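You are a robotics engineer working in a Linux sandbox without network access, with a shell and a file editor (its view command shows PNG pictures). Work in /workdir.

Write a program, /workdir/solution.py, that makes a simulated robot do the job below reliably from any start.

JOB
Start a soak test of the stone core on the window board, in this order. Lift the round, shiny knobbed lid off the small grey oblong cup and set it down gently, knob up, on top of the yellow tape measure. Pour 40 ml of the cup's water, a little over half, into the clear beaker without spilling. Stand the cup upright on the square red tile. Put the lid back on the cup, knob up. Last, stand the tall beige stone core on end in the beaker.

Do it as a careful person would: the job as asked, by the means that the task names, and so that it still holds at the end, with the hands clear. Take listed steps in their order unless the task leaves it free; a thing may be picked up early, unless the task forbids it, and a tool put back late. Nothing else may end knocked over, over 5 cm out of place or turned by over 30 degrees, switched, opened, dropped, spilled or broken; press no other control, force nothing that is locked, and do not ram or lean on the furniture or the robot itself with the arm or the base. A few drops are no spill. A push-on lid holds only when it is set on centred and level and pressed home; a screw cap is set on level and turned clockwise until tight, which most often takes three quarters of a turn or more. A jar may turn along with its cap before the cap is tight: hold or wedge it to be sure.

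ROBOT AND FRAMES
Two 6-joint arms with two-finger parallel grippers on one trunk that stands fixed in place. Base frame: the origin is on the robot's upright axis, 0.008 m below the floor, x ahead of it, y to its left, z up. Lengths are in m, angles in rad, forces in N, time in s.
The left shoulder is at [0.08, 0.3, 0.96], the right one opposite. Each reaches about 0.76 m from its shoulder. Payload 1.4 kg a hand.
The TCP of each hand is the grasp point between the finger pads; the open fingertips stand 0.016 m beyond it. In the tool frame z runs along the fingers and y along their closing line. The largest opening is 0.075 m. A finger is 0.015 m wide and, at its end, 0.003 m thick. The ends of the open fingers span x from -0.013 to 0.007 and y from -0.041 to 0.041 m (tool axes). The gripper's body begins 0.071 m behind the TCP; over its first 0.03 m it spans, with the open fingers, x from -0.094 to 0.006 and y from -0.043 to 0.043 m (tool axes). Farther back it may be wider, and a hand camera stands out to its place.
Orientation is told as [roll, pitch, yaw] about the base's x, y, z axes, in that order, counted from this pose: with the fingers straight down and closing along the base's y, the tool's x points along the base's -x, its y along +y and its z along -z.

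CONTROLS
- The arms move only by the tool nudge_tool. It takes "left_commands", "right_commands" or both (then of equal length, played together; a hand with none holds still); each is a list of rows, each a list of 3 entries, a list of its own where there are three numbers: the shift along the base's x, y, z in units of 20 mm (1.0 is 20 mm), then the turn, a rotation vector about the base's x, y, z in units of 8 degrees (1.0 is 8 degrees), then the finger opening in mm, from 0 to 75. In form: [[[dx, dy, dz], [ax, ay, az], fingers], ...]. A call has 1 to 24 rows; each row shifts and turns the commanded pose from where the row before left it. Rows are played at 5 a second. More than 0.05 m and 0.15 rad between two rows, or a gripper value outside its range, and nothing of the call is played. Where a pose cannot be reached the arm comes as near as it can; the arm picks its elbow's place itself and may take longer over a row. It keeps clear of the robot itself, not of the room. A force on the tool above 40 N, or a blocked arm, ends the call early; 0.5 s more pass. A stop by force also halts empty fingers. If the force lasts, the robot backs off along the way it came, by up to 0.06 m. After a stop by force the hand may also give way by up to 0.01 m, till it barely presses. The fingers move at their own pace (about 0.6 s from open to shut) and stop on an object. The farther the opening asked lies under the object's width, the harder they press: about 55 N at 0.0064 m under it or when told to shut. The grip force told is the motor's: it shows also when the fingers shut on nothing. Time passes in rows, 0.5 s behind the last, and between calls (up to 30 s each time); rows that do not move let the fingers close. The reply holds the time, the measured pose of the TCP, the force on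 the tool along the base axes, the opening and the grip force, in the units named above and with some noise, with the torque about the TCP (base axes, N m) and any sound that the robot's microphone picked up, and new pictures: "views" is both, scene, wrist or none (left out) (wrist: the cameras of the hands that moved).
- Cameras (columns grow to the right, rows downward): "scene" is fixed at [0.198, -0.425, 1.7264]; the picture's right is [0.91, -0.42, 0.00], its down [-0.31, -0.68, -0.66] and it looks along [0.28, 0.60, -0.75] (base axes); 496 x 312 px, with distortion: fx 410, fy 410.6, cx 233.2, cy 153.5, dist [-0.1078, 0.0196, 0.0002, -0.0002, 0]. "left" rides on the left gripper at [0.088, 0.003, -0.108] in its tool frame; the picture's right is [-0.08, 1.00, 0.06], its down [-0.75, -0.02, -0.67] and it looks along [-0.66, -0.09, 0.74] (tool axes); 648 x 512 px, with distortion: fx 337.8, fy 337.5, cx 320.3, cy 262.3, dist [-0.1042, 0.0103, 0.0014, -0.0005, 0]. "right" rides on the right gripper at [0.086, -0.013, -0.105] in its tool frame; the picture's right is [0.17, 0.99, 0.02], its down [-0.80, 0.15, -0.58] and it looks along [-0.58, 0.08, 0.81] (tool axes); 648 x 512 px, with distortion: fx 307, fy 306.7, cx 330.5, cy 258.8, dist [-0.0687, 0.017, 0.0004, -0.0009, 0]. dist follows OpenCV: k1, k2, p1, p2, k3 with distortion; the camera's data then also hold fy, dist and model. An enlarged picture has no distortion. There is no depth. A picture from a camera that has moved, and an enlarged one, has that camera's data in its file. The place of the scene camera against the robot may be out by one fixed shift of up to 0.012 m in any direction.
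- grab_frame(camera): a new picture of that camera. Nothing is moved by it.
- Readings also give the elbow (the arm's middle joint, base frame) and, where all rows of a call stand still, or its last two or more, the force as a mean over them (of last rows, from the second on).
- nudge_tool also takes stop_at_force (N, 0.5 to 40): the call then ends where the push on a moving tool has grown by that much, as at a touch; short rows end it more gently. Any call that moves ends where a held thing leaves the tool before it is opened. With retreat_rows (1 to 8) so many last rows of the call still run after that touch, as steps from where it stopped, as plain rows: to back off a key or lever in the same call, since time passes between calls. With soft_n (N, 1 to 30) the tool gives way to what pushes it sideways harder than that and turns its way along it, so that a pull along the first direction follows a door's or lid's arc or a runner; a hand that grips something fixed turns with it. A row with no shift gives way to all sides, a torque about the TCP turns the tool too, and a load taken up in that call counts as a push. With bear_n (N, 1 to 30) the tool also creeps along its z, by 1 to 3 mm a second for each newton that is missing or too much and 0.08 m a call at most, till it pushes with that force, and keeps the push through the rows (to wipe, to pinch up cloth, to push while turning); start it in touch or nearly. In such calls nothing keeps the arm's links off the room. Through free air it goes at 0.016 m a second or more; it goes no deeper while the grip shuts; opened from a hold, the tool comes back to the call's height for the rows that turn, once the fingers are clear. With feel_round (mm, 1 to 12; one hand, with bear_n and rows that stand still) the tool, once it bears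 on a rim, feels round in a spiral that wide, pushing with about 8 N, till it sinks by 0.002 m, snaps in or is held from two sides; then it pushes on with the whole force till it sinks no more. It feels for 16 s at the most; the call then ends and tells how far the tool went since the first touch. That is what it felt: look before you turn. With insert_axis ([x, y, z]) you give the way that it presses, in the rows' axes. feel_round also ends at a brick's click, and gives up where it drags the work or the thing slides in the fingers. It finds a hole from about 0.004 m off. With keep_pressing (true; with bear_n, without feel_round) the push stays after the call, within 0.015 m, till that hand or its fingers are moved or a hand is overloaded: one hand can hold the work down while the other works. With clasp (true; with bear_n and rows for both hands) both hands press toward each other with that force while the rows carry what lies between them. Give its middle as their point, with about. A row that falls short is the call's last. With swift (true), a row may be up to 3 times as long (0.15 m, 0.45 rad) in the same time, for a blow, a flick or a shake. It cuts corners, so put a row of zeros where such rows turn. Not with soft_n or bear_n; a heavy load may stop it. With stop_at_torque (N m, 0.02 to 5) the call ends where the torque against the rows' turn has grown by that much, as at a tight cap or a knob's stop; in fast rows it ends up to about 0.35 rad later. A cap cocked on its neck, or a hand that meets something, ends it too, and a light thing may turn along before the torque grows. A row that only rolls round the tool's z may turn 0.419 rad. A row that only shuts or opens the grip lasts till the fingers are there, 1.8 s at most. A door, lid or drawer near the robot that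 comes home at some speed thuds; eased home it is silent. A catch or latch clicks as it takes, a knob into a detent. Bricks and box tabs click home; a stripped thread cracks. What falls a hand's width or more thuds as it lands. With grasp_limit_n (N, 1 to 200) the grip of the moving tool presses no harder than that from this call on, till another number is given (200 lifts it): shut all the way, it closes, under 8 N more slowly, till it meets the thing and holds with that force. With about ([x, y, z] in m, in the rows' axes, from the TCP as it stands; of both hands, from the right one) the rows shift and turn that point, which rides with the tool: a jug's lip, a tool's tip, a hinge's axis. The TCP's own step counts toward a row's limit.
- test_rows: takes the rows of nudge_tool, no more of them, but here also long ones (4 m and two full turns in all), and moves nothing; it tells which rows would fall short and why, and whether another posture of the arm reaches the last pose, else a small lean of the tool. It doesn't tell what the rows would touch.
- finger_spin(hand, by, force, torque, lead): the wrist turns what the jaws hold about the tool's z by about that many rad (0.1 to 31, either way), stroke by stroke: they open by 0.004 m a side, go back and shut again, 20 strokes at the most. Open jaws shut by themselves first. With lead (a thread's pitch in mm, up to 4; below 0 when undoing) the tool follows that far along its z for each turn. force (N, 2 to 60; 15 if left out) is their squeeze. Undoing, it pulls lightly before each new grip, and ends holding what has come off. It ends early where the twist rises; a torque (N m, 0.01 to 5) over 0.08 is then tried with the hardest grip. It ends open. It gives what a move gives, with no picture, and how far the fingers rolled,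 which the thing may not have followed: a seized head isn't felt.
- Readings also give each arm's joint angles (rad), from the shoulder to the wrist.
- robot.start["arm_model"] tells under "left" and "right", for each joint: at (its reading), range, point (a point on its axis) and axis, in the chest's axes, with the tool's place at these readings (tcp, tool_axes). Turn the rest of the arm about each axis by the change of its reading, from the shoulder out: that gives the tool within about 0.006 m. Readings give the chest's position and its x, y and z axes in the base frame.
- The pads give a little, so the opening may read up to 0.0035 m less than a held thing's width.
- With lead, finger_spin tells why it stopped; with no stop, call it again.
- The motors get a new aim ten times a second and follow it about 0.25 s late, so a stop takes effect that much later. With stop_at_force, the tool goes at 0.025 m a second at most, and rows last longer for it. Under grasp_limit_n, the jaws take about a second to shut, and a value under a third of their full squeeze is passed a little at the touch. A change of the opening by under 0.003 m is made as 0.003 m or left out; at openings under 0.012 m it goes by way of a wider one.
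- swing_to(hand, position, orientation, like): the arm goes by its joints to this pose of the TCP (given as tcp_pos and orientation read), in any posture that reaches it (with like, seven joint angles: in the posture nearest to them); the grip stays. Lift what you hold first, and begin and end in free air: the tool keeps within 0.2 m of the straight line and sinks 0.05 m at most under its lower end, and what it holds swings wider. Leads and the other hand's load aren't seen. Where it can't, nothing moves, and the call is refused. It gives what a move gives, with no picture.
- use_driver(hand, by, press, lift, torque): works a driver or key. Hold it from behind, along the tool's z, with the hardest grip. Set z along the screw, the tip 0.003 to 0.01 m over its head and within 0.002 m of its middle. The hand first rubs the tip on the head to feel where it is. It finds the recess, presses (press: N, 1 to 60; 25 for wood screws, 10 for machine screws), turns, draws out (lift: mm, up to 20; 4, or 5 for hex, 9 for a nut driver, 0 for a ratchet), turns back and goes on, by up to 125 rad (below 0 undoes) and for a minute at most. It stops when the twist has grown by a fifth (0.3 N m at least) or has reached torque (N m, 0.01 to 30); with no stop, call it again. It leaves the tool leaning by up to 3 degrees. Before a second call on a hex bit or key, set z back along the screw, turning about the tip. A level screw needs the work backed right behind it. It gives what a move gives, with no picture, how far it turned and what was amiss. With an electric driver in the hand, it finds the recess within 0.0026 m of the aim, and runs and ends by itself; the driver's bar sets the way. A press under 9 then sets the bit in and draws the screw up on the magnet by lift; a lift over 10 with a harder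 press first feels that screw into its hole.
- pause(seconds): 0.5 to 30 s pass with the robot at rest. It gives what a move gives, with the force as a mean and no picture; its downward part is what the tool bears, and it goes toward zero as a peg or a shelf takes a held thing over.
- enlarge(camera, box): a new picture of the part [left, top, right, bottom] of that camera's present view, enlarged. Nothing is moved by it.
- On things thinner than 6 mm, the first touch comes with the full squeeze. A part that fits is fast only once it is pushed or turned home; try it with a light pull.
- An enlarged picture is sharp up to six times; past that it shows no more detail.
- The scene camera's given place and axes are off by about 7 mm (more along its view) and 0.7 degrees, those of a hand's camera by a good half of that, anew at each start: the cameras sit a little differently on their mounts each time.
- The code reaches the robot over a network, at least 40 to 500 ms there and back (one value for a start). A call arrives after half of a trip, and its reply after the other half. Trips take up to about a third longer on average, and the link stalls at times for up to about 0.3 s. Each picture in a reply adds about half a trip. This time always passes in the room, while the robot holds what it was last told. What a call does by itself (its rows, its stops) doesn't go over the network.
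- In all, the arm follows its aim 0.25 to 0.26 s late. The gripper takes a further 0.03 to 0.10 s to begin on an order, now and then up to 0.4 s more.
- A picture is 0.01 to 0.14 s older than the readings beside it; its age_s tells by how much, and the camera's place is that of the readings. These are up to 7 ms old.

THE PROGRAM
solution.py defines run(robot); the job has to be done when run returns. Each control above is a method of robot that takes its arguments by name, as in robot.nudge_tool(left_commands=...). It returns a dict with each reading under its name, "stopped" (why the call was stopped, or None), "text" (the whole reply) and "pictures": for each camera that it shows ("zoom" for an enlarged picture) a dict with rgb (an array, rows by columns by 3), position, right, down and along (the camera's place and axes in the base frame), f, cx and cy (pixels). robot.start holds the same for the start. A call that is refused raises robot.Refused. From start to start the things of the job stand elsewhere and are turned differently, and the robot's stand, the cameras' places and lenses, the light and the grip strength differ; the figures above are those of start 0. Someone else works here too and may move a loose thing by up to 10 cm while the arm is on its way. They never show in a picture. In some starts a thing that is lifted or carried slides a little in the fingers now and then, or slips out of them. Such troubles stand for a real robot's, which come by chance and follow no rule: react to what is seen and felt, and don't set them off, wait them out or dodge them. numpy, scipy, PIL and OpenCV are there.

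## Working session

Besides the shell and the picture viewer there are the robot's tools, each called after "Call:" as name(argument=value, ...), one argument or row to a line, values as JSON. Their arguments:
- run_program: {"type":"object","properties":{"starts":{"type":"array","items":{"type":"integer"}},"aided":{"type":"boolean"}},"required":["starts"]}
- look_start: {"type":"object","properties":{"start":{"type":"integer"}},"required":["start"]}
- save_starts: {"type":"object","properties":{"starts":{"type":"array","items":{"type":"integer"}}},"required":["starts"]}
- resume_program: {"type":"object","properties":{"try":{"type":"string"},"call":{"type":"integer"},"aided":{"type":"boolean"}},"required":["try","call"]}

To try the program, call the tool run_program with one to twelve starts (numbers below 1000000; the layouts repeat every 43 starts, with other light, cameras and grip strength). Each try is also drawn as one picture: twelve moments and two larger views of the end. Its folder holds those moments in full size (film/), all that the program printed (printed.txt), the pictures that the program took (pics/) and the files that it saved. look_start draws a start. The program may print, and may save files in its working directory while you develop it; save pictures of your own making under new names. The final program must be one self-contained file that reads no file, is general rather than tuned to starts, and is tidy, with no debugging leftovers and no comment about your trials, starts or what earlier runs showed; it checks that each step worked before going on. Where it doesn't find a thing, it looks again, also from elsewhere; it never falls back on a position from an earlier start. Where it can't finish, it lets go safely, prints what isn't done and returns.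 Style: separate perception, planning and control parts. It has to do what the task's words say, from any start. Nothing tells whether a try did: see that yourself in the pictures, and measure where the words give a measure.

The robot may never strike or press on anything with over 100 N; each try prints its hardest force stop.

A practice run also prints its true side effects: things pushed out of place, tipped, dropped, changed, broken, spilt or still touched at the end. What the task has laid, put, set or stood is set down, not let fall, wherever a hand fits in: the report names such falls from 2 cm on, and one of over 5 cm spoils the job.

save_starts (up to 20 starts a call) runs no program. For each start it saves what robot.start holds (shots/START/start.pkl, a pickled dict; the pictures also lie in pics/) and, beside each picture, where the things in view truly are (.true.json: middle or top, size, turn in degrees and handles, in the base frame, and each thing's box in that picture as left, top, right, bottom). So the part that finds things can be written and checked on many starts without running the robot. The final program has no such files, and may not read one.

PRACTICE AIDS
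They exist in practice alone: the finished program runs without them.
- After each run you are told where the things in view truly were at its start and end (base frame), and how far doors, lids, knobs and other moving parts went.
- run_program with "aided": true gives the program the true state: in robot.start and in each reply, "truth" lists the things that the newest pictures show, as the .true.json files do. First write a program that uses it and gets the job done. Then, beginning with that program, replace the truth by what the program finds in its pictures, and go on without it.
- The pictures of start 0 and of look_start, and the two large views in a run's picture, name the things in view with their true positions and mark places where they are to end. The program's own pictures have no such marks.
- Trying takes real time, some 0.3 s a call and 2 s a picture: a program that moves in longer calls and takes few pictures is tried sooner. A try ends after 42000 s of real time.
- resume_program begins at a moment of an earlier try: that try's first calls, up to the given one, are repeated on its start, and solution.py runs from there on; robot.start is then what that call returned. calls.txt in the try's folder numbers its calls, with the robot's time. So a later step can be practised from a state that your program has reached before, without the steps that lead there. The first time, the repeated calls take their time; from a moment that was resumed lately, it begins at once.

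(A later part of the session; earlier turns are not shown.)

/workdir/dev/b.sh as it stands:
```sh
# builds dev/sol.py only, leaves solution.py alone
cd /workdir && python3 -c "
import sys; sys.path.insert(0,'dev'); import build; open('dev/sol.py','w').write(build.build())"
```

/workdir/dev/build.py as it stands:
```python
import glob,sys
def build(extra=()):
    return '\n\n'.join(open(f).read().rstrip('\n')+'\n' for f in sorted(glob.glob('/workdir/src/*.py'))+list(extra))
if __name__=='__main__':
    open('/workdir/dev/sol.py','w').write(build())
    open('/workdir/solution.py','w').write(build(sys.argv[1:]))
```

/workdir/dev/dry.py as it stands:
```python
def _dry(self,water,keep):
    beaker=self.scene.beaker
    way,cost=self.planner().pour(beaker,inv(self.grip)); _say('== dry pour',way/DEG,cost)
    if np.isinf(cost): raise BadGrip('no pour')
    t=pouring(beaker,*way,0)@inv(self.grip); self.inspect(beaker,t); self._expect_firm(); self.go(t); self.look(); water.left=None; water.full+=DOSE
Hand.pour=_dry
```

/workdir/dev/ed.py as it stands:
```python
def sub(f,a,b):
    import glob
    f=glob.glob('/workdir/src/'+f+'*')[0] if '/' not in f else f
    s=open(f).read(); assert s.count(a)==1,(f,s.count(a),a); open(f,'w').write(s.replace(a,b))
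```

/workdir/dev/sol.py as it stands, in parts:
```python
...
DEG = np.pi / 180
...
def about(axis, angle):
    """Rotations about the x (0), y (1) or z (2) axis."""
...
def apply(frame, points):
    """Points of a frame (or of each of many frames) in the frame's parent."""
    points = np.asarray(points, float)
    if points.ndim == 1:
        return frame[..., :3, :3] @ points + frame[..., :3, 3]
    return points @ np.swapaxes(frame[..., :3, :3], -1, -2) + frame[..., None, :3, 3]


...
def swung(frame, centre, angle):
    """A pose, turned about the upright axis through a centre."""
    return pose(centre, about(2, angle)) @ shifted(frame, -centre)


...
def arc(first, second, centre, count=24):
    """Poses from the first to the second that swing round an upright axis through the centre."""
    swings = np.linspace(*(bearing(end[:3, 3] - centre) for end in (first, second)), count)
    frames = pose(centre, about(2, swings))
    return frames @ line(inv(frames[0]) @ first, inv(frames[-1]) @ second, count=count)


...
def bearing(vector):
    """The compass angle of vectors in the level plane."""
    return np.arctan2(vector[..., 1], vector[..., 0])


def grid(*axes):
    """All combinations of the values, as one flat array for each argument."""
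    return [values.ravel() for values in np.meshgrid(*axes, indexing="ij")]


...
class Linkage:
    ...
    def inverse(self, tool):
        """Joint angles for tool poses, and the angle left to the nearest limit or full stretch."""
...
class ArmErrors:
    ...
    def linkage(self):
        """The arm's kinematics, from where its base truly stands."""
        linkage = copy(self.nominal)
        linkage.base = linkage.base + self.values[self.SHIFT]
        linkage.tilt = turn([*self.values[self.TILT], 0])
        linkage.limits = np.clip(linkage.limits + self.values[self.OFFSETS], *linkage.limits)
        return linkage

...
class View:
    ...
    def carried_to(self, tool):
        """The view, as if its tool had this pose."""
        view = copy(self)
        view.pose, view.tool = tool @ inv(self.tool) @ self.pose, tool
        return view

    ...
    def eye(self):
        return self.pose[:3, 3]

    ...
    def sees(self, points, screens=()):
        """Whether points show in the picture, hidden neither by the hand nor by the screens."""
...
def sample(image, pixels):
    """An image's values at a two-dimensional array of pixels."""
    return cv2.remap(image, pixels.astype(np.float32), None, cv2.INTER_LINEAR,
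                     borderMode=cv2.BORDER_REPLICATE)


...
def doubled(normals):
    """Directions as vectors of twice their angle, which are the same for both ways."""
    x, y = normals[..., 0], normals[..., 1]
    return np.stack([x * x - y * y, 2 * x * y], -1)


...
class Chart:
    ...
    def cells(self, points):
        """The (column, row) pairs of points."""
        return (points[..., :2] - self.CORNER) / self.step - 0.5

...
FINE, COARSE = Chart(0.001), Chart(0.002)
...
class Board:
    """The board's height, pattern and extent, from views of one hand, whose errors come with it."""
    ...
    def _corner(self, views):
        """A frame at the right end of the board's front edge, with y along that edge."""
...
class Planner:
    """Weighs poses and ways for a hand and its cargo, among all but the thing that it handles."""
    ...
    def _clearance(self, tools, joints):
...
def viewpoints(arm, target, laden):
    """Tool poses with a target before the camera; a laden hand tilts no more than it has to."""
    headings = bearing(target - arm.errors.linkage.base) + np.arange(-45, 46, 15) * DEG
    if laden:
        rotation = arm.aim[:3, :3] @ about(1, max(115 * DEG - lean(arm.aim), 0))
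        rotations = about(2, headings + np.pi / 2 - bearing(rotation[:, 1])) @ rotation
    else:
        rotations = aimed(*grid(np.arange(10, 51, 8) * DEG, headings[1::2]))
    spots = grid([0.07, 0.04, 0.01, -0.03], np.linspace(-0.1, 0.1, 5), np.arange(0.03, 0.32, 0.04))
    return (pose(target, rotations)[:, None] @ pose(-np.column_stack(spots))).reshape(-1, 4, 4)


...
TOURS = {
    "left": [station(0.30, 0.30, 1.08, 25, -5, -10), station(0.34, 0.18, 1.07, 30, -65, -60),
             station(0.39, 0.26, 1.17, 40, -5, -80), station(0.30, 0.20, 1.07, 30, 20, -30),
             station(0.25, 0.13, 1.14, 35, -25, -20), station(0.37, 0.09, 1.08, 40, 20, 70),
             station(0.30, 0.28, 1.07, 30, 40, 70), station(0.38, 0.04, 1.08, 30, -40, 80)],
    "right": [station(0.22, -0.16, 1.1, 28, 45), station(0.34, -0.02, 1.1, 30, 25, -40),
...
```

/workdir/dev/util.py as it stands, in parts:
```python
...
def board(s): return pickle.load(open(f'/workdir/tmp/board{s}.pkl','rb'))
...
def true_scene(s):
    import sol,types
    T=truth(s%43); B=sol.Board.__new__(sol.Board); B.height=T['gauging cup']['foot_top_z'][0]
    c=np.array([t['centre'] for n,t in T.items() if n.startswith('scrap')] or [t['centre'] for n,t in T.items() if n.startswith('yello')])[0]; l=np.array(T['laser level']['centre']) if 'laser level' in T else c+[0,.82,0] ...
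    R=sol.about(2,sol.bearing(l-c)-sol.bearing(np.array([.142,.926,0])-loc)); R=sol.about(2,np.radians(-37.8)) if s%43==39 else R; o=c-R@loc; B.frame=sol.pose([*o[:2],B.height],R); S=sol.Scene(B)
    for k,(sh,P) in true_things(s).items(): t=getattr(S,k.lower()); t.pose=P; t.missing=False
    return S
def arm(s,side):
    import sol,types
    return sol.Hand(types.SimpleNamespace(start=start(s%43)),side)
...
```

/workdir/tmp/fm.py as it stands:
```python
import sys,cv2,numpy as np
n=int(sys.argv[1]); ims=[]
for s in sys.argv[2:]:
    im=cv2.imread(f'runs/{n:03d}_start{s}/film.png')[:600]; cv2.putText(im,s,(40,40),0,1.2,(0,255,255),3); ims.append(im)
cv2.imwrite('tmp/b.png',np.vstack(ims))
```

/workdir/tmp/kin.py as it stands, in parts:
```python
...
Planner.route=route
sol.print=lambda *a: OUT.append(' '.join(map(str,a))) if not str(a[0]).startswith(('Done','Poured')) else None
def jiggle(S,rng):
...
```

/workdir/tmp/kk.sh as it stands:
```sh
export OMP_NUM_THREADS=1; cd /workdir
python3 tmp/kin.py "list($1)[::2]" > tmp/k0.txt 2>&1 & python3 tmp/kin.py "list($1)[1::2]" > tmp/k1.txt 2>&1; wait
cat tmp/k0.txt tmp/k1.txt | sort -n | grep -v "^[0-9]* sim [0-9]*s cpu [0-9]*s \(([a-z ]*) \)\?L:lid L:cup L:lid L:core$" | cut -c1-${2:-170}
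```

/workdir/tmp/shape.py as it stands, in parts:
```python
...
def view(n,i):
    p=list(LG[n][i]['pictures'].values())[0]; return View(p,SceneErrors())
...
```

```bash
cd /workdir && python3 - <<'E'
import sys; sys.path.insert(0,'dev')
from ed import sub
sub('50','''    """Tool poses with a target before the camera; a laden hand tilts no more than it has to."""
''','''    """Tool poses with a target before the camera.

    A laden hand tilts no more than it has to. An empty one may roll, to look down on far things.
    """
''')
sub('50','''np.arange(10, 51, 8) * DEG, headings[1::2]))''','''np.arange(10, 51, 8) * DEG, headings[1::2], [0, -1.5, 1.5]))''')
s=open('tmp/kin.py').read()
s=s.replace("sol.print=","""ok_=Planner.outlook
def outlook(self,t,sh,near):
    r=ok_(self,t,sh,near)
    if abs(r[2,1])>.15 and not self.laden: OUT.append('roll:'+sys._getframe(2).f_code.co_name[:4])
    return r
Planner.outlook=outlook
sol.print=""")
open('tmp/kin.py','w').write(s)
E
bash dev/b.sh; OMP_NUM_THREADS=1 python3 tmp/kin.py "[39]" v; time bash tmp/kk.sh "range(43)"
```

```text
39 sim 218s cpu 11s R:lid60/5.9 R:cup50/18.0 L:cup80/14.4 roll:meas L:lid75/7.7 R:core80/3.8
0 sim 222s cpu 13s L:lid R:cup L:cup L:lid L:core
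1 sim 216s cpu 14s L:lid R:cup L:cup L:lid L:core
3 sim 200s cpu 13s L:lid L:cup* roll:meas L:cup L:lid L:core
4 sim 167s cpu 10s L:lid roll:meas L:cup L:lid L:core
5 sim 221s cpu 13s L:lid R:cup L:cup L:lid L:core
6 sim 226s cpu 12s L:lid R:cup roll:meas L:cup L:lid R:core
8 sim 213s cpu 12s L:lid R:cup L:cup L:lid L:core
9 sim 172s cpu 9s L:lid roll:meas L:cup L:lid L:core
10 sim 169s cpu 9s L:lid roll:meas L:cup L:lid L:core
11 sim 260s cpu 12s L:lid R:cup roll:meas L:cup L:lid R:core L:core
13 sim 193s cpu 12s L:lid L:core risk0.7(o6 29mm) L:cup L:lid L:core
15 sim 163s cpu 10s L:lid roll:meas L:cup L:lid L:core
17 sim 216s cpu 13s L:lid R:cup L:cup L:lid L:core
23 sim 218s cpu 13s L:lid R:cup* roll:meas L:cup L:lid L:core
25 sim 174s cpu 9s L:lid roll:meas L:cup L:lid L:core
26 sim 191s cpu 13s L:lid L:cup* L:cup L:lid L:core
28 sim 222s cpu 15s L:lid R:cup roll:meas L:cup L:lid L:core
29 sim 209s cpu 10s R:lid roll:meas L:cup roll:meas L:lid R:core
31 sim 168s cpu 10s L:lid roll:meas L:cup L:lid L:core
32 sim 217s cpu 15s L:lid R:cup L:cup L:lid L:core
34 sim 197s cpu 12s L:lid L:core L:cup L:lid L:core
35 sim 210s cpu 14s L:lid R:cup L:cup L:lid L:core
36 sim 245s cpu 15s L:lid L:core R:cup* L:cup L:lid L:core
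39 sim 218s cpu 10s R:lid R:cup L:cup roll:meas L:lid R:core
40 sim 215s cpu 12s L:lid R:cup L:cup roll:meas L:lid L:core
41 sim 214s cpu 16s L:lid R:cup* L:cup L:lid L:core
42 sim 230s cpu 15s L:lid L:core L:cup* L:cup L:lid L:core
real	4m31.234s
user	6m51.648s
sys	1m23.949s
```

```bash
cd /workdir && python3 - <<'E'
import sys; sys.path.insert(0,'dev')
from ed import sub
sub('35','''        lines = np.dstack(np.meshgrid(xs, ys, self.height))

        def strengths(rotation):
            found = sample(edges, COARSE.cells(lines @ rotation.T)) @ doubled(rotation[:, 0])
            return cv2.blur(found, (3, 1)).sum(0)

        rotation = max(about(2, np.arange(-15, 15, 0.3) * DEG),
                       key=lambda each: strengths(each).max())
        front = lines[ys < 0, strengths(rotation).argmax()] @ rotation.T
''','''
        def lines(rotation):
            return np.column_stack(grid(xs, 0, self.height)) + ys[:, None, None] * rotation[:, 1]

        def strengths(rotation):
            found = sample(edges, COARSE.cells(lines(rotation))) @ doubled(rotation[:, 0])
            return cv2.blur(found, (3, 1)).sum(0)

        rotation = max(about(2, np.arange(-48, 48, 0.3) * DEG),
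                       key=lambda each: strengths(each).max())
        front = lines(rotation)[ys < 0, strengths(rotation).argmax()]
''')
E
bash dev/b.sh; cat tmp/f3.py tmp/f8.py; ls tmp/sv_* | wc -l; du -sh tmp runs; df -h . | tail -1
cat > tmp/h6.py <<'E'
import sys; sys.path.insert(0,'/workdir/dev')
from util import *; import sol; from sol import *
np.set_printoptions(precision=2,suppress=True,linewidth=200)
for s in (0,28,11,42,41,39):
    S=true_scene(s); a=arm(s,'right'); pl=Planner(a,S,None,.075); b=a.errors.linkage.base; camera=a.view.carried_to(np.eye(4)); yaw=bearing(S.board.frame[:3,0])
    P=apply(S.board.frame,np.column_stack(grid(np.arange(.01,.26,.01),np.arange(.1,.8,.01),0)))
    for name,f in (('as is',lambda g:g),('turned',lambda g:swung(g,g[:3,3],yaw))):
        T=[f(g) for g in TOURS['right']]; o=[]
        path=np.vstack([arc(x,y,b) for x,y in zip(T,T[1:])]); j,sp=pl.linkage.inverse(path); c=pl._clearance(path,j).min(0)
        for t in T:
            e=apply(t,camera.eye); ok=camera.sees(apply(inv(t),P))&(norm(P-e,axis=1)<.5); o.append(int(ok.sum()))
        print(s,name,o,'sp %.2f room %.0f o%d'%(sp.min(),c.min()*1000,c.argmin()))
E
OMP_NUM_THREADS=1 python3 tmp/h6.py
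```

```text
"""cache the first survey of each recorded run, by replaying it with its own code"""
import sys,types,glob,re,os; sys.path.insert(0,'/workdir/dev')
from util import *
cv2.setNumThreads(1)
class Stop(BaseException): pass
for d in sorted(glob.glob('runs/*/rec.pkl'))[int(sys.argv[1])::2]:
    n,s=map(int,re.findall(r'(\d+)_start(\d+)',d)[0])
    if n<14 or n in(15,18,19) or os.path.exists(f'tmp/sv_{n}_{s}.pkl'): continue
    src=open(f'runs/{n:03d}_start{s}/solution.py').read(); sol=types.ModuleType('sol'); sys.modules['sol']=sol
    exec(src.split('import pickle as _pk')[0],sol.__dict__)
    def disc(self,views):
        for v in views: v.__dict__.pop('tones',None)
        pickle.dump((views,self.board),open(f'tmp/sv_{n}_{s}.pkl','wb')); raise Stop
    sol.Scene.discover=disc
    try: sol.Job(Replay(n,s)).run()
    except Stop: pass
    except Exception as e: print(n,s,repr(e))
import sys,glob,re,pickle,os; sys.path.insert(0,'dev')
import util, sol
from sol import *
cv2.setNumThreads(1)
for f in sorted(glob.glob(sys.argv[2] if len(sys.argv)>2 else 'tmp/sv_*.pkl'))[int(sys.argv[1])::2]:
    s=int(re.findall(r'(\d+)\.pkl',f)[0]); views,B=pickle.load(open(f,'rb')); T=util.true_things(s%43); B.frame=B._corner(views)
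    S=Scene(B); S.discover(views); out=[]
    for t in S.things:
        P=T[t.name.split()[0].upper()][1]; fit=S._fitter(t,views).refine(t.pose)
        out.append('BAD' if t.missing or norm(t.foot-P[:3,3])>.025 else '%d %d'%(100*(fit.support-t.least),100*fit.shown))
    print(f[7:-4],*out,'%d'%(100*(S._fitter(replace(S.lid,shape=KNOB),views).refine(S.lid.pose).support-.45)) if not setattr(S.lid,'missing',True) else '',flush=True)
74
3.8G	tmp
10G	runs
/dev/vda        252G   16G   66G  19% /
0 as is [429, 722, 516, 961] sp 0.11 room 40 o2
0 turned [408, 764, 557, 995] sp 0.13 room 40 o2
28 as is [0, 261, 139, 238] sp 0.12 room 40 o0
28 turned [0, 262, 140, 237] sp 0.12 room 40 o0
11 as is [29, 386, 224, 409] sp 0.12 room 40 o0
11 turned [36, 364, 211, 419] sp 0.09 room 40 o0
42 as is [508, 853, 617, 964] sp 0.11 room 23 o2
42 turned [506, 880, 640, 980] sp 0.13 room 23 o2
41 as is [597, 799, 589, 1075] sp 0.11 room 40 o2
41 turned [588, 822, 608, 1093] sp 0.13 room 40 o2
39 as is [303, 271, 127, 663] sp 0.12 room 40 o2
39 turned [207, 476, 262, 670] sp -0.37 room 40 o2
```

```bash
cd /workdir && cat > tmp/h7.py <<'E'
import sys,glob,re,pickle,os,time; sys.path.insert(0,'dev'); sys.path.insert(0,'tmp')
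import util, sol, solution_031 as old
from sol import *
cv2.setNumThreads(1)
for f in sorted(glob.glob('tmp/sv_*.pkl'))[int(sys.argv[1])::2]:
    views,B=pickle.load(open(f,'rb')); t=time.process_time(); a=B._corner(views); t=time.process_time()-t; b=old.Board._corner(B,views); d=inv(b)@a
    print(f[7:-4],'%.0f %.0f %.1f|'%(d[0,3]*1000,d[1,3]*1000,bearing(d[:3,0])/DEG),end=' ',flush=True)
print(t)
E
export OMP_NUM_THREADS=1; python3 tmp/h7.py 0 > tmp/k0.txt & python3 tmp/h7.py 1 > tmp/k1.txt; wait; cat tmp/k0.txt tmp/k1.txt
```

```text
13_17 1 -1 -0.0| 13_26 -0 -2 -0.0| 13_3 1 4 -0.0| 14_17 1 3 -0.0| 14_26 1 2 0.3| 14_3 1 4 -0.0| 14_9 -1 1 -0.0| 16_12 1 -0 -0.0| 16_29 -0 1 -0.0| 16_5 -1 -3 -0.0| 16_9 -1 -3 -0.0| 17_1 -1 -1 -0.0| 17_14 1 1 0.3| 17_6 -0 1 -0.0| 20_16 -0 1 -0.0| 20_20 0 -3 0.3| 20_24 -0 22 -0.0| 21_21 -1 -2 -0.0| 21_28 0 -0 -0.0| 21_31 1 -0 -0.0| 21_62 -0 -1 -0.0| 23_112 -0 0 -0.0| 23_89 -1 -0 -0.0| 23_93 -2 -2 -0.0| 23_95 -1 -3 -0.0| 24_103 1 3 -0.0| 24_113 -0 -0 -0.0| 24_118 1 1 -0.0| 24_137 -0 -3 -0.0| 25_113 -0 -0 -0.0| 25_175 1 -0 -0.0| 25_181 -1 3 -0.0| 25_199 -2 -0 -0.3| 26_172 -2 -6 -0.3| 26_176 1 1 -0.0| 26_179 -2 -6 -0.0| 26_182 -0 -1 -0.3| 0.6811392949999941
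13_2 -1 -3 -0.0| 13_29 -0 -3 -0.3| 13_9 -1 1 -0.0| 14_2 -1 -2 -0.0| 14_29 -1 -0 -0.0| 14_8 -0 1 -0.0| 16_11 -3 -20 -0.3| 16_27 -0 -0 -0.0| 16_32 1 -1 -0.0| 16_6 -0 -3 -0.0| 17_0 -0 2 -0.3| 17_10 1 1 -0.0| 17_4 1 1 -0.0| 20_15 -2 0 -0.3| 20_18 -0 -1 -0.0| 20_22 -0 -1 -0.0| 20_57 1 1 -0.0| 21_25 -0 -2 -0.0| 21_30 -0 -3 -0.0| 21_56 1 1 0.3| 21_66 -0 -3 -0.0| 23_88 1 1 -0.0| 23_91 -1 -3 -0.0| 23_94 -0 -1 -0.0| 23_97 -1 3 -0.0| 24_109 -0 3 -0.0| 24_115 -2 -7 -0.3| 24_131 1 4 -0.0| 24_98 -1 -5 -0.0| 25_174 -0 -3 -0.3| 25_177 -1 -2 -0.0| 25_197 -0 -2 -0.0| 25_203 -1 2 -0.0| 26_173 -1 -1 -0.0| 26_178 -0 -0 -0.0| 26_180 -0 -3 -0.0| 26_183 1 15 -0.0| 0.6512609520000012
```

```bash
cd /workdir && python3 dev/build.py dev/spy.py dev/dry.py
```

```text
(no output)
```

Call:
run_program(
  starts=[39,82,125,168,3,29],
  aided=true,
)

```text
start 39: the program ran to its end; ended at 280 s after 194 calls; force stops 0; side effects: none; picture: runs/035_start39/film.png
truly, at the start (base frame, m): plug middle [0.638, -0.116, 0.945], turned -177.0 degrees; tape measure middle [0.63, 0.074, 0.884], turned -151.0 degrees; gauging cup middle [0.638, -0.116, 0.894], turned -177.0 degrees; test beaker middle [0.742, -0.02, 0.902], turned 120.0 degrees; lifted quarry tile middle [0.779, 0.256, 0.867], turned -173.0 degrees; stone core middle [0.574, -0.258, 0.929], turned 142.0 degrees; yellow card middle [0.421, -0.172, 0.858], its own corners [[0.418, -0.135, 0.857], [0.384, -0.178, 0.857], [0.423, -0.209, 0.857], [0.457, -0.166, 0.857]], 100% lying open; scrap of red barrier tape middle [0.465, -0.274, 0.862], its own corners [[0.406, -0.219, 0.857], [0.385, -0.266, 0.86], [0.524, -0.329, 0.859], [0.545, -0.284, 0.857]], 83% lying open; tape measure hook middle [0.593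, 0.053, 0.869], slid to -0.0 (shut 0.0, open 0.074)
truly, at the end (base frame, m): plug middle [0.777, 0.255, 0.965], turned -138.0 degrees; tape measure middle [0.631, 0.074, 0.884], turned -150.0 degrees; gauging cup middle [0.779, 0.256, 0.914], turned 170.0 degrees; test beaker middle [0.742, -0.02, 0.902], turned 120.0 degrees; lifted quarry tile middle [0.779, 0.256, 0.867], turned -173.0 degrees; stone core middle [0.746, -0.018, 0.933], turned -168.0 degrees; yellow card middle [0.421, -0.172, 0.858], its own corners [[0.418, -0.135, 0.857], [0.384, -0.178, 0.857], [0.423, -0.209, 0.857], [0.457, -0.166, 0.857]], 100% lying open; scrap of red barrier tape middle [0.465, -0.274, 0.862], its own corners [[0.406, -0.219, 0.857], [0.385, -0.266, 0.86], [0.524, -0.329, 0.86], [0.545, -0.284, 0.857]], 83% lying open
truly, parts that move: tape measure hook slides from 0 (shut) to 74 (open) mm: -0 at the start, -0 to -0 on the way, -0 at the end; laser level head turns from 0 (shut) to 360 (open) degrees: 0 at the start, 0 to 0 on the way, 0 at the end; laser level power button slides from 0 (shut) to 3 (open) mm: -0 at the start, -0 to -0 on the way, -0 at the end; front window right casement turns from 0 (shut) to 75 (open) degrees: 0 at the start, 0 to 0 on the way, 0 at the end
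Done: find the things
Done: set the lid on the tape measure
Trouble: the hand has no room to set the cup down
Poured 39.2 ml of 110.6 ml.
Done: pour 40 ml into the beaker and stand the cup on the tile
Trouble: the lid doesn't stand well in its place
Done: put the lid back on the cup
Done: stand the core in the beaker
Done: check that all still stands in its place

start 82: the program ran to its end; ended at 267 s after 169 calls; force stops 0; side effects: none; picture: runs/035_start82/film.png
truly, at the start (base frame, m): plug middle [0.638, -0.116, 0.945], turned -177.0 degrees; tape measure middle [0.63, 0.074, 0.884], turned -151.0 degrees; gauging cup middle [0.638, -0.116, 0.894], turned -177.0 degrees; test beaker middle [0.742, -0.02, 0.902], turned 120.0 degrees; lifted quarry tile middle [0.779, 0.256, 0.867], turned -173.0 degrees; stone core middle [0.574, -0.258, 0.929], turned 142.0 degrees; yellow card middle [0.421, -0.172, 0.858], its own corners [[0.418, -0.135, 0.857], [0.384, -0.178, 0.857], [0.423, -0.209, 0.857], [0.457, -0.166, 0.857]], 100% lying open; scrap of red barrier tape middle [0.465, -0.274, 0.862], its own corners [[0.406, -0.219, 0.857], [0.385, -0.266, 0.86], [0.524, -0.329, 0.86], [0.545, -0.284, 0.857]], 83% lying open; tape measure hook middle [0.593, 0.053, 0.869], slid to -0.0 (shut 0.0, open 0.074)
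truly, at the end (base frame, m): plug middle [0.777, 0.255, 0.965], turned -117.0 degrees; tape measure middle [0.631, 0.075, 0.884], turned -151.0 degrees; gauging cup middle [0.778, 0.254, 0.914], turned 170.0 degrees; test beaker middle [0.742, -0.02, 0.902], turned 120.0 degrees; lifted quarry tile middle [0.779, 0.256, 0.867], turned -173.0 degrees; stone core middle [0.743, -0.018, 0.933], turned -177.0 degrees; yellow card middle [0.421, -0.172, 0.858], its own corners [[0.418, -0.135, 0.857], [0.384, -0.178, 0.857], [0.423, -0.209, 0.857], [0.457, -0.166, 0.857]], 100% lying open; scrap of red barrier tape middle [0.465, -0.274, 0.862], its own corners [[0.406, -0.218, 0.858], [0.385, -0.266, 0.86], [0.524, -0.329, 0.86], [0.545, -0.284, 0.857]], 84% lying open
truly, parts that move: tape measure hook slides from 0 (shut) to 74 (open) mm: -0 at the start, -0 to -0 on the way, -0 at the end; laser level power button slides from 0 (shut) to 3 (open) mm: -0 at the start, -0 to -0 on the way, -0 at the end; laser level head turns from 0 (shut) to 360 (open) degrees: 0 at the start, 0 to 0 on the way, 0 at the end; front window right casement turns from 0 (shut) to 75 (open) degrees: 0 at the start, 0 to 0 on the way, 0 at the end
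Done: find the things
Done: set the lid on the tape measure
Poured 40.0 ml of 111.3 ml.
Done: pour 40 ml into the beaker and stand the cup on the tile
Done: put the lid back on the cup
Done: stand the core in the beaker
Done: check that all still stands in its place

start 125: the program ran to its end; ended at 233 s after 163 calls; force stops 0; side effects: none; picture: runs/035_start125/film.png
truly, at the start (base frame, m): plug middle [0.638, -0.116, 0.945], turned -177.0 degrees; tape measure middle [0.63, 0.074, 0.884], turned -151.0 degrees; gauging cup middle [0.638, -0.116, 0.894], turned -177.0 degrees; test beaker middle [0.742, -0.02, 0.902], turned 120.0 degrees; lifted quarry tile middle [0.779, 0.256, 0.867], turned -173.0 degrees; stone core middle [0.574, -0.258, 0.929], turned 142.0 degrees; yellow card middle [0.421, -0.172, 0.858], its own corners [[0.418, -0.135, 0.857], [0.384, -0.178, 0.857], [0.423, -0.209, 0.857], [0.457, -0.166, 0.857]], 100% lying open; scrap of red barrier tape middle [0.465, -0.274, 0.862], its own corners [[0.406, -0.219, 0.857], [0.385, -0.266, 0.86], [0.524, -0.329, 0.859], [0.545, -0.284, 0.857]], 83% lying open; tape measure hook middle [0.593, 0.053, 0.869], slid to -0.0 (shut 0.0, open 0.074)
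truly, at the end (base frame, m): plug middle [0.783, 0.258, 0.965], turned -121.0 degrees; tape measure middle [0.631, 0.074, 0.884], turned -150.0 degrees; gauging cup middle [0.781, 0.257, 0.914], turned 169.0 degrees; test beaker middle [0.742, -0.02, 0.902], turned 120.0 degrees; lifted quarry tile middle [0.779, 0.256, 0.867], turned -173.0 degrees; stone core middle [0.746, -0.019, 0.933], turned -155.0 degrees; yellow card middle [0.421, -0.172, 0.858], its own corners [[0.418, -0.135, 0.857], [0.384, -0.178, 0.857], [0.423, -0.209, 0.857], [0.457, -0.166, 0.857]], 100% lying open; scrap of red barrier tape middle [0.465, -0.274, 0.862], its own corners [[0.406, -0.218, 0.858], [0.385, -0.266, 0.86], [0.524, -0.329, 0.86], [0.545, -0.284, 0.857]], 84% lying open
truly, parts that move: tape measure hook slides from 0 (shut) to 74 (open) mm: -0 at the start, -0 to -0 on the way, -0 at the end; laser level power button slides from 0 (shut) to 3 (open) mm: -0 at the start, -0 to -0 on the way, -0 at the end; laser level head turns from 0 (shut) to 360 (open) degrees: 0 at the start, 0 to 0 on the way, 0 at the end; front window right casement turns from 0 (shut) to 75 (open) degrees: 0 at the start, 0 to 0 on the way, 0 at the end
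Done: find the things
Done: set the lid on the tape measure
Poured 40.0 ml of 111.3 ml.
Done: pour 40 ml into the beaker and stand the cup on the tile
Done: put the lid back on the cup
Done: stand the core in the beaker
Done: check that all still stands in its place

start 168: the program ran to its end; ended at 241 s after 162 calls; force stops 0; side effects: none; picture: runs/035_start168/film.png
truly, at the start (base frame, m): plug middle [0.638, -0.116, 0.945], turned -177.0 degrees; tape measure middle [0.63, 0.074, 0.884], turned -151.0 degrees; gauging cup middle [0.638, -0.116, 0.894], turned -177.0 degrees; test beaker middle [0.742, -0.02, 0.902], turned 120.0 degrees; lifted quarry tile middle [0.779, 0.256, 0.867], turned -173.0 degrees; stone core middle [0.574, -0.258, 0.929], turned 142.0 degrees; yellow card middle [0.421, -0.172, 0.858], its own corners [[0.418, -0.135, 0.857], [0.384, -0.178, 0.857], [0.423, -0.209, 0.857], [0.457, -0.166, 0.857]], 100% lying open; scrap of red barrier tape middle [0.465, -0.274, 0.862], its own corners [[0.406, -0.219, 0.857], [0.385, -0.266, 0.86], [0.524, -0.329, 0.859], [0.545, -0.284, 0.857]], 83% lying open; tape measure hook middle [0.593, 0.053, 0.869], slid to -0.0 (shut 0.0, open 0.074)
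truly, at the end (base frame, m): plug middle [0.78, 0.256, 0.965], turned -127.0 degrees; tape measure middle [0.631, 0.074, 0.884], turned -150.0 degrees; gauging cup middle [0.78, 0.256, 0.914], turned 171.0 degrees; test beaker middle [0.743, -0.019, 0.902], turned 120.0 degrees; lifted quarry tile middle [0.779, 0.256, 0.867], turned -173.0 degrees; stone core middle [0.743, -0.019, 0.933], turned 180.0 degrees; yellow card middle [0.421, -0.172, 0.858], its own corners [[0.418, -0.135, 0.857], [0.384, -0.178, 0.857], [0.423, -0.209, 0.857], [0.457, -0.166, 0.857]], 100% lying open; scrap of red barrier tape middle [0.465, -0.274, 0.862], its own corners [[0.406, -0.219, 0.857], [0.385, -0.266, 0.86], [0.524, -0.329, 0.86], [0.545, -0.284, 0.857]], 83% lying open
truly, parts that move: tape measure hook slides from 0 (shut) to 74 (open) mm: -0 at the start, -0 to -0 on the way, -0 at the end; laser level power button slides from 0 (shut) to 3 (open) mm: -0 at the start, -0 to -0 on the way, -0 at the end; laser level head turns from 0 (shut) to 360 (open) degrees: 0 at the start, 0 to 0 on the way, 0 at the end; front window right casement turns from 0 (shut) to 75 (open) degrees: 0 at the start, 0 to 0 on the way, 0 at the end
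Done: find the things
Done: set the lid on the tape measure
Poured 37.6 ml of 110.6 ml.
Done: pour 40 ml into the beaker and stand the cup on the tile
Done: put the lid back on the cup
Done: stand the core in the beaker
Done: check that all still stands in its place

start 3: the program ran to its end; ended at 221 s after 156 calls; force stops 0; side effects: none; picture: runs/035_start3/film.png
truly, at the start (base frame, m): plug middle [0.545, 0.077, 0.963], turned 87.0 degrees; tape measure middle [0.447, 0.041, 0.902], turned 22.0 degrees; gauging cup middle [0.545, 0.077, 0.912], turned 87.0 degrees; test beaker middle [0.42, 0.247, 0.92], turned -151.0 degrees; lifted quarry tile middle [0.439, 0.467, 0.885], turned 180.0 degrees; stone core middle [0.579, -0.026, 0.947], turned -7.0 degrees; yellow card middle [0.405, -0.095, 0.876], its own corners [[0.377, -0.07, 0.875], [0.382, -0.124, 0.875], [0.432, -0.12, 0.875], [0.427, -0.065, 0.875]], 100% lying open; scrap of red barrier tape middle [0.507, -0.139, 0.88], its own corners [[0.427, -0.14, 0.875], [0.444, -0.188, 0.879], [0.588, -0.138, 0.877], [0.572, -0.091, 0.875]], 81% lying open; laser level middle [0.425, 0.677, 0.995], turned -99.0 degrees; offcut of red cord middle [0.404, 0.771, 0.88]
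truly, at the end (base frame, m): plug middle [0.44, 0.47, 0.983], turned 97.0 degrees; tape measure middle [0.447, 0.041, 0.902], turned 22.0 degrees; gauging cup middle [0.44, 0.469, 0.932], turned 42.0 degrees; test beaker middle [0.42, 0.247, 0.92], turned -151.0 degrees; lifted quarry tile middle [0.439, 0.467, 0.885], turned 180.0 degrees; stone core middle [0.423, 0.247, 0.951], turned -17.0 degrees; laser level head middle [0.43, 0.676, 1.03], turned to 0.0 degrees (shut 0.0, open 360.0); laser level middle [0.425, 0.677, 0.995], turned -99.0 degrees
truly, parts that move: front window right casement turns from 0 (shut) to 75 (open) degrees: 0 at the start, 0 to 0 on the way, 0 at the end; tape measure hook slides from 0 (shut) to 73 (open) mm: -0 at the start, -0 to -0 on the way, -0 at the end; laser level head turns from 0 (shut) to 360 (open) degrees: 0 at the start, 0 to 0 on the way, 0 at the end; laser level power button slides from 0 (shut) to 3 (open) mm: -0 at the start, -0 to -0 on the way, -0 at the end
Done: find the things
Done: set the lid on the tape measure
Poured 40.8 ml of 112.1 ml.
Done: pour 40 ml into the beaker and stand the cup on the tile
Done: put the lid back on the cup
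Done: stand the core in the beaker
Done: check that all still stands in its place

start 29: the program ran to its end; ended at 236 s after 149 calls; force stops 0; side effects: none; picture: runs/035_start29/film.png
truly, at the start (base frame, m): plug middle [0.618, -0.089, 0.957], turned -179.0 degrees; tape measure middle [0.567, -0.003, 0.895], turned -175.0 degrees; gauging cup middle [0.618, -0.089, 0.906], turned -179.0 degrees; test beaker middle [0.574, 0.158, 0.913], turned -146.0 degrees; lifted quarry tile middle [0.651, 0.344, 0.878], turned 28.0 degrees; stone core middle [0.71, -0.023, 0.941], turned -150.0 degrees; yellow card middle [0.55, -0.175, 0.869], its own corners [[0.527, -0.147, 0.868], [0.524, -0.201, 0.868], [0.574, -0.204, 0.868], [0.577, -0.149, 0.868]], 100% lying open; scrap of red barrier tape middle [0.646, -0.233, 0.874], its own corners [[0.565, -0.223, 0.868], [0.576, -0.274, 0.872], [0.725, -0.244, 0.87], [0.716, -0.195, 0.868]], 81% lying open; tape measure hook middle [0.526, -0.007, 0.881], slid to -0.0 (shut 0.0, open 0.073); laser level middle [0.68, 0.586, 0.989], turned -107.0 degrees
truly, at the end (base frame, m): plug middle [0.654, 0.347, 0.977], turned -140.0 degrees; tape measure middle [0.568, -0.002, 0.895], turned -174.0 degrees; gauging cup middle [0.652, 0.346, 0.926], turned -170.0 degrees; test beaker middle [0.574, 0.158, 0.913], turned -146.0 degrees; lifted quarry tile middle [0.651, 0.344, 0.878], turned 28.0 degrees; stone core middle [0.576, 0.16, 0.945], turned -130.0 degrees
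truly, parts that move: tape measure hook slides from 0 (shut) to 73 (open) mm: -0 at the start, -0 to -0 on the way, -0 at the end; laser level head turns from 0 (shut) to 360 (open) degrees: 0 at the start, 0 to 0 on the way, 0 at the end; front window right casement turns from 0 (shut) to 75 (open) degrees: 0 at the start, 0 to 0 on the way, 0 at the end
Done: find the things
Done: set the lid on the tape measure
Poured 40.0 ml of 111.3 ml.
Done: pour 40 ml into the beaker and stand the cup on the tile
Done: put the lid back on the cup
Done: stand the core in the beaker
Done: check that all still stands in its place
```

```bash
cd /workdir; cat tmp/an.py | head -30; python3 tmp/an.py 35 | cut -c1-200 | head -60; grep -n "==\|!!" runs/035_start39/trace.txt | cut -c1-170; for s in 82 125 168; do grep  "==" runs/035_start$s/trace.txt | cut -c1-170; done
```

```text
import sys,glob,re,numpy as np
for f in sorted(glob.glob(f'runs/{int(sys.argv[1]):03d}_*/trace.txt')):
    L=open(f).read().split('\n'); big=[]; step=''
    for l in L:
        if '>>' in l: step=' '.join(l.split()[3:6]).replace(' cpu','')
        m=re.search(r'mv . \d+ at .* err \[([^]]*)\] \[([^]]*)\]',l)
        if m:
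            e=np.linalg.norm([float(x) for x in m[1].split()])
            if e>9.5: big.append(f'{l.split()[0][1:]}:{e:.0f}({step})')
    print(f[5:-10],'moves:',*[''.join(w[:2] for w in l.split()[4:6])+'>'+l.split(' to ')[1][:3] for l in L if '== move' in l],'| big',*big[:5],'|',*[l[:90] for l in L if 'TRUE MOVE' in l][:3],*re.findall(r'\?\w+ \d+/\d+',' '.join(L))[:4])
035_start125 moves: rili>tap rili>tap ricu>spo lecu>til leli>cup rico>bea | big 158:10(right let_go) |
035_start168 moves: rili>tap rili>tap ricu>spo lecu>til leli>cup rico>bea | big 95:11(left inspect tile) 124:10(left inspect cup) |
035_start29 moves: rili>tap rili>tap lecu>til leli>cup rico>bea | big 77:10(left inspect tile) 123:13(right take core) |
035_start3 moves: leli>tap lecu>spo lecu>til leli>cup leco>bea | big |
035_start39 moves: rili>tap rili>tap ricu>spo lecu>til leli>cup leli>cup rico>bea | big | ?tile 63/71
035_start82 moves: rili>tap rili>tap ricu>spo lecu>til leli>cup rico>bea | big | [71 114s] !! TRUE MOVE gauging cup [0.541, -0.041, 0.898] [0.539, -0.041, 0.894] 0
14:[21 41s] == move right lid to tape measure pitch 60 cost 5.7
24:[30 54s] == move right lid to tape measure pitch 60 cost 5.9
69:[55 85s] == move right cup to spot pitch 50 cost 18.6
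101:[73 108s] == move left cup to tile pitch 80 cost 14.6
106:[76 112s] == water 70.6
128:[88 130s] == dry pour [-70.  240.   40.1] 7.995694610546436
139:[92 136s] !! TROUBLE in put the hand has no room to set the cup down
170:[109 161s] == water 71.3
171:[109 161s] == move left lid to cup pitch 75 cost 7.6
212:[131 190s] !! TROUBLE in put the lid doesn't stand well in its place
215:[132 195s] == move left lid to cup pitch 75 cost 7.1
256:[154 222s] == move right core to beaker pitch 80 cost 6.2
[21 42s] == move right lid to tape measure pitch 60 cost 5.7
[30 57s] == move right lid to tape measure pitch 60 cost 5.9
[52 89s] == move right cup to spot pitch 50 cost 18.6
[74 119s] == move left cup to tile pitch 80 cost 14.6
[77 122s] == water 71.3
[89 142s] == dry pour [-70.  240.   40.1] 7.673437107606324
[108 172s] == water 71.3
[108 172s] == move left lid to cup pitch 75 cost 6.7
[131 204s] == move right core to beaker pitch 90 cost 6.5
[21 40s] == move right lid to tape measure pitch 60 cost 5.7
[30 52s] == move right lid to tape measure pitch 60 cost 5.9
[54 82s] == move right cup to spot pitch 50 cost 18.8
[72 107s] == move left cup to tile pitch 80 cost 14.3
[75 110s] == water 71.3
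[86 126s] == dry pour [-70.  240.   40.1] 7.276299098237182
[104 152s] == water 71.3
[104 152s] == move left lid to cup pitch 75 cost 6.8
[128 181s] == move right core to beaker pitch 80 cost 7.8
[21 40s] == move right lid to tape measure pitch 60 cost 5.7
[30 54s] == move right lid to tape measure pitch 60 cost 5.9
[52 83s] == move right cup to spot pitch 50 cost 18.2
[73 108s] == move left cup to tile pitch 80 cost 14.6
[76 111s] == water 70.6
[88 129s] == dry pour [-70.  240.   40.1] 7.51406225635178
[110 160s] == water 72.9
[110 160s] == move left lid to cup pitch 75 cost 6.9
[131 187s] == move right core to beaker pitch 90 cost 6.2
```

```bash
cd /workdir && python3 tmp/fm.py 35 39 82
```

```text
(no output)
```

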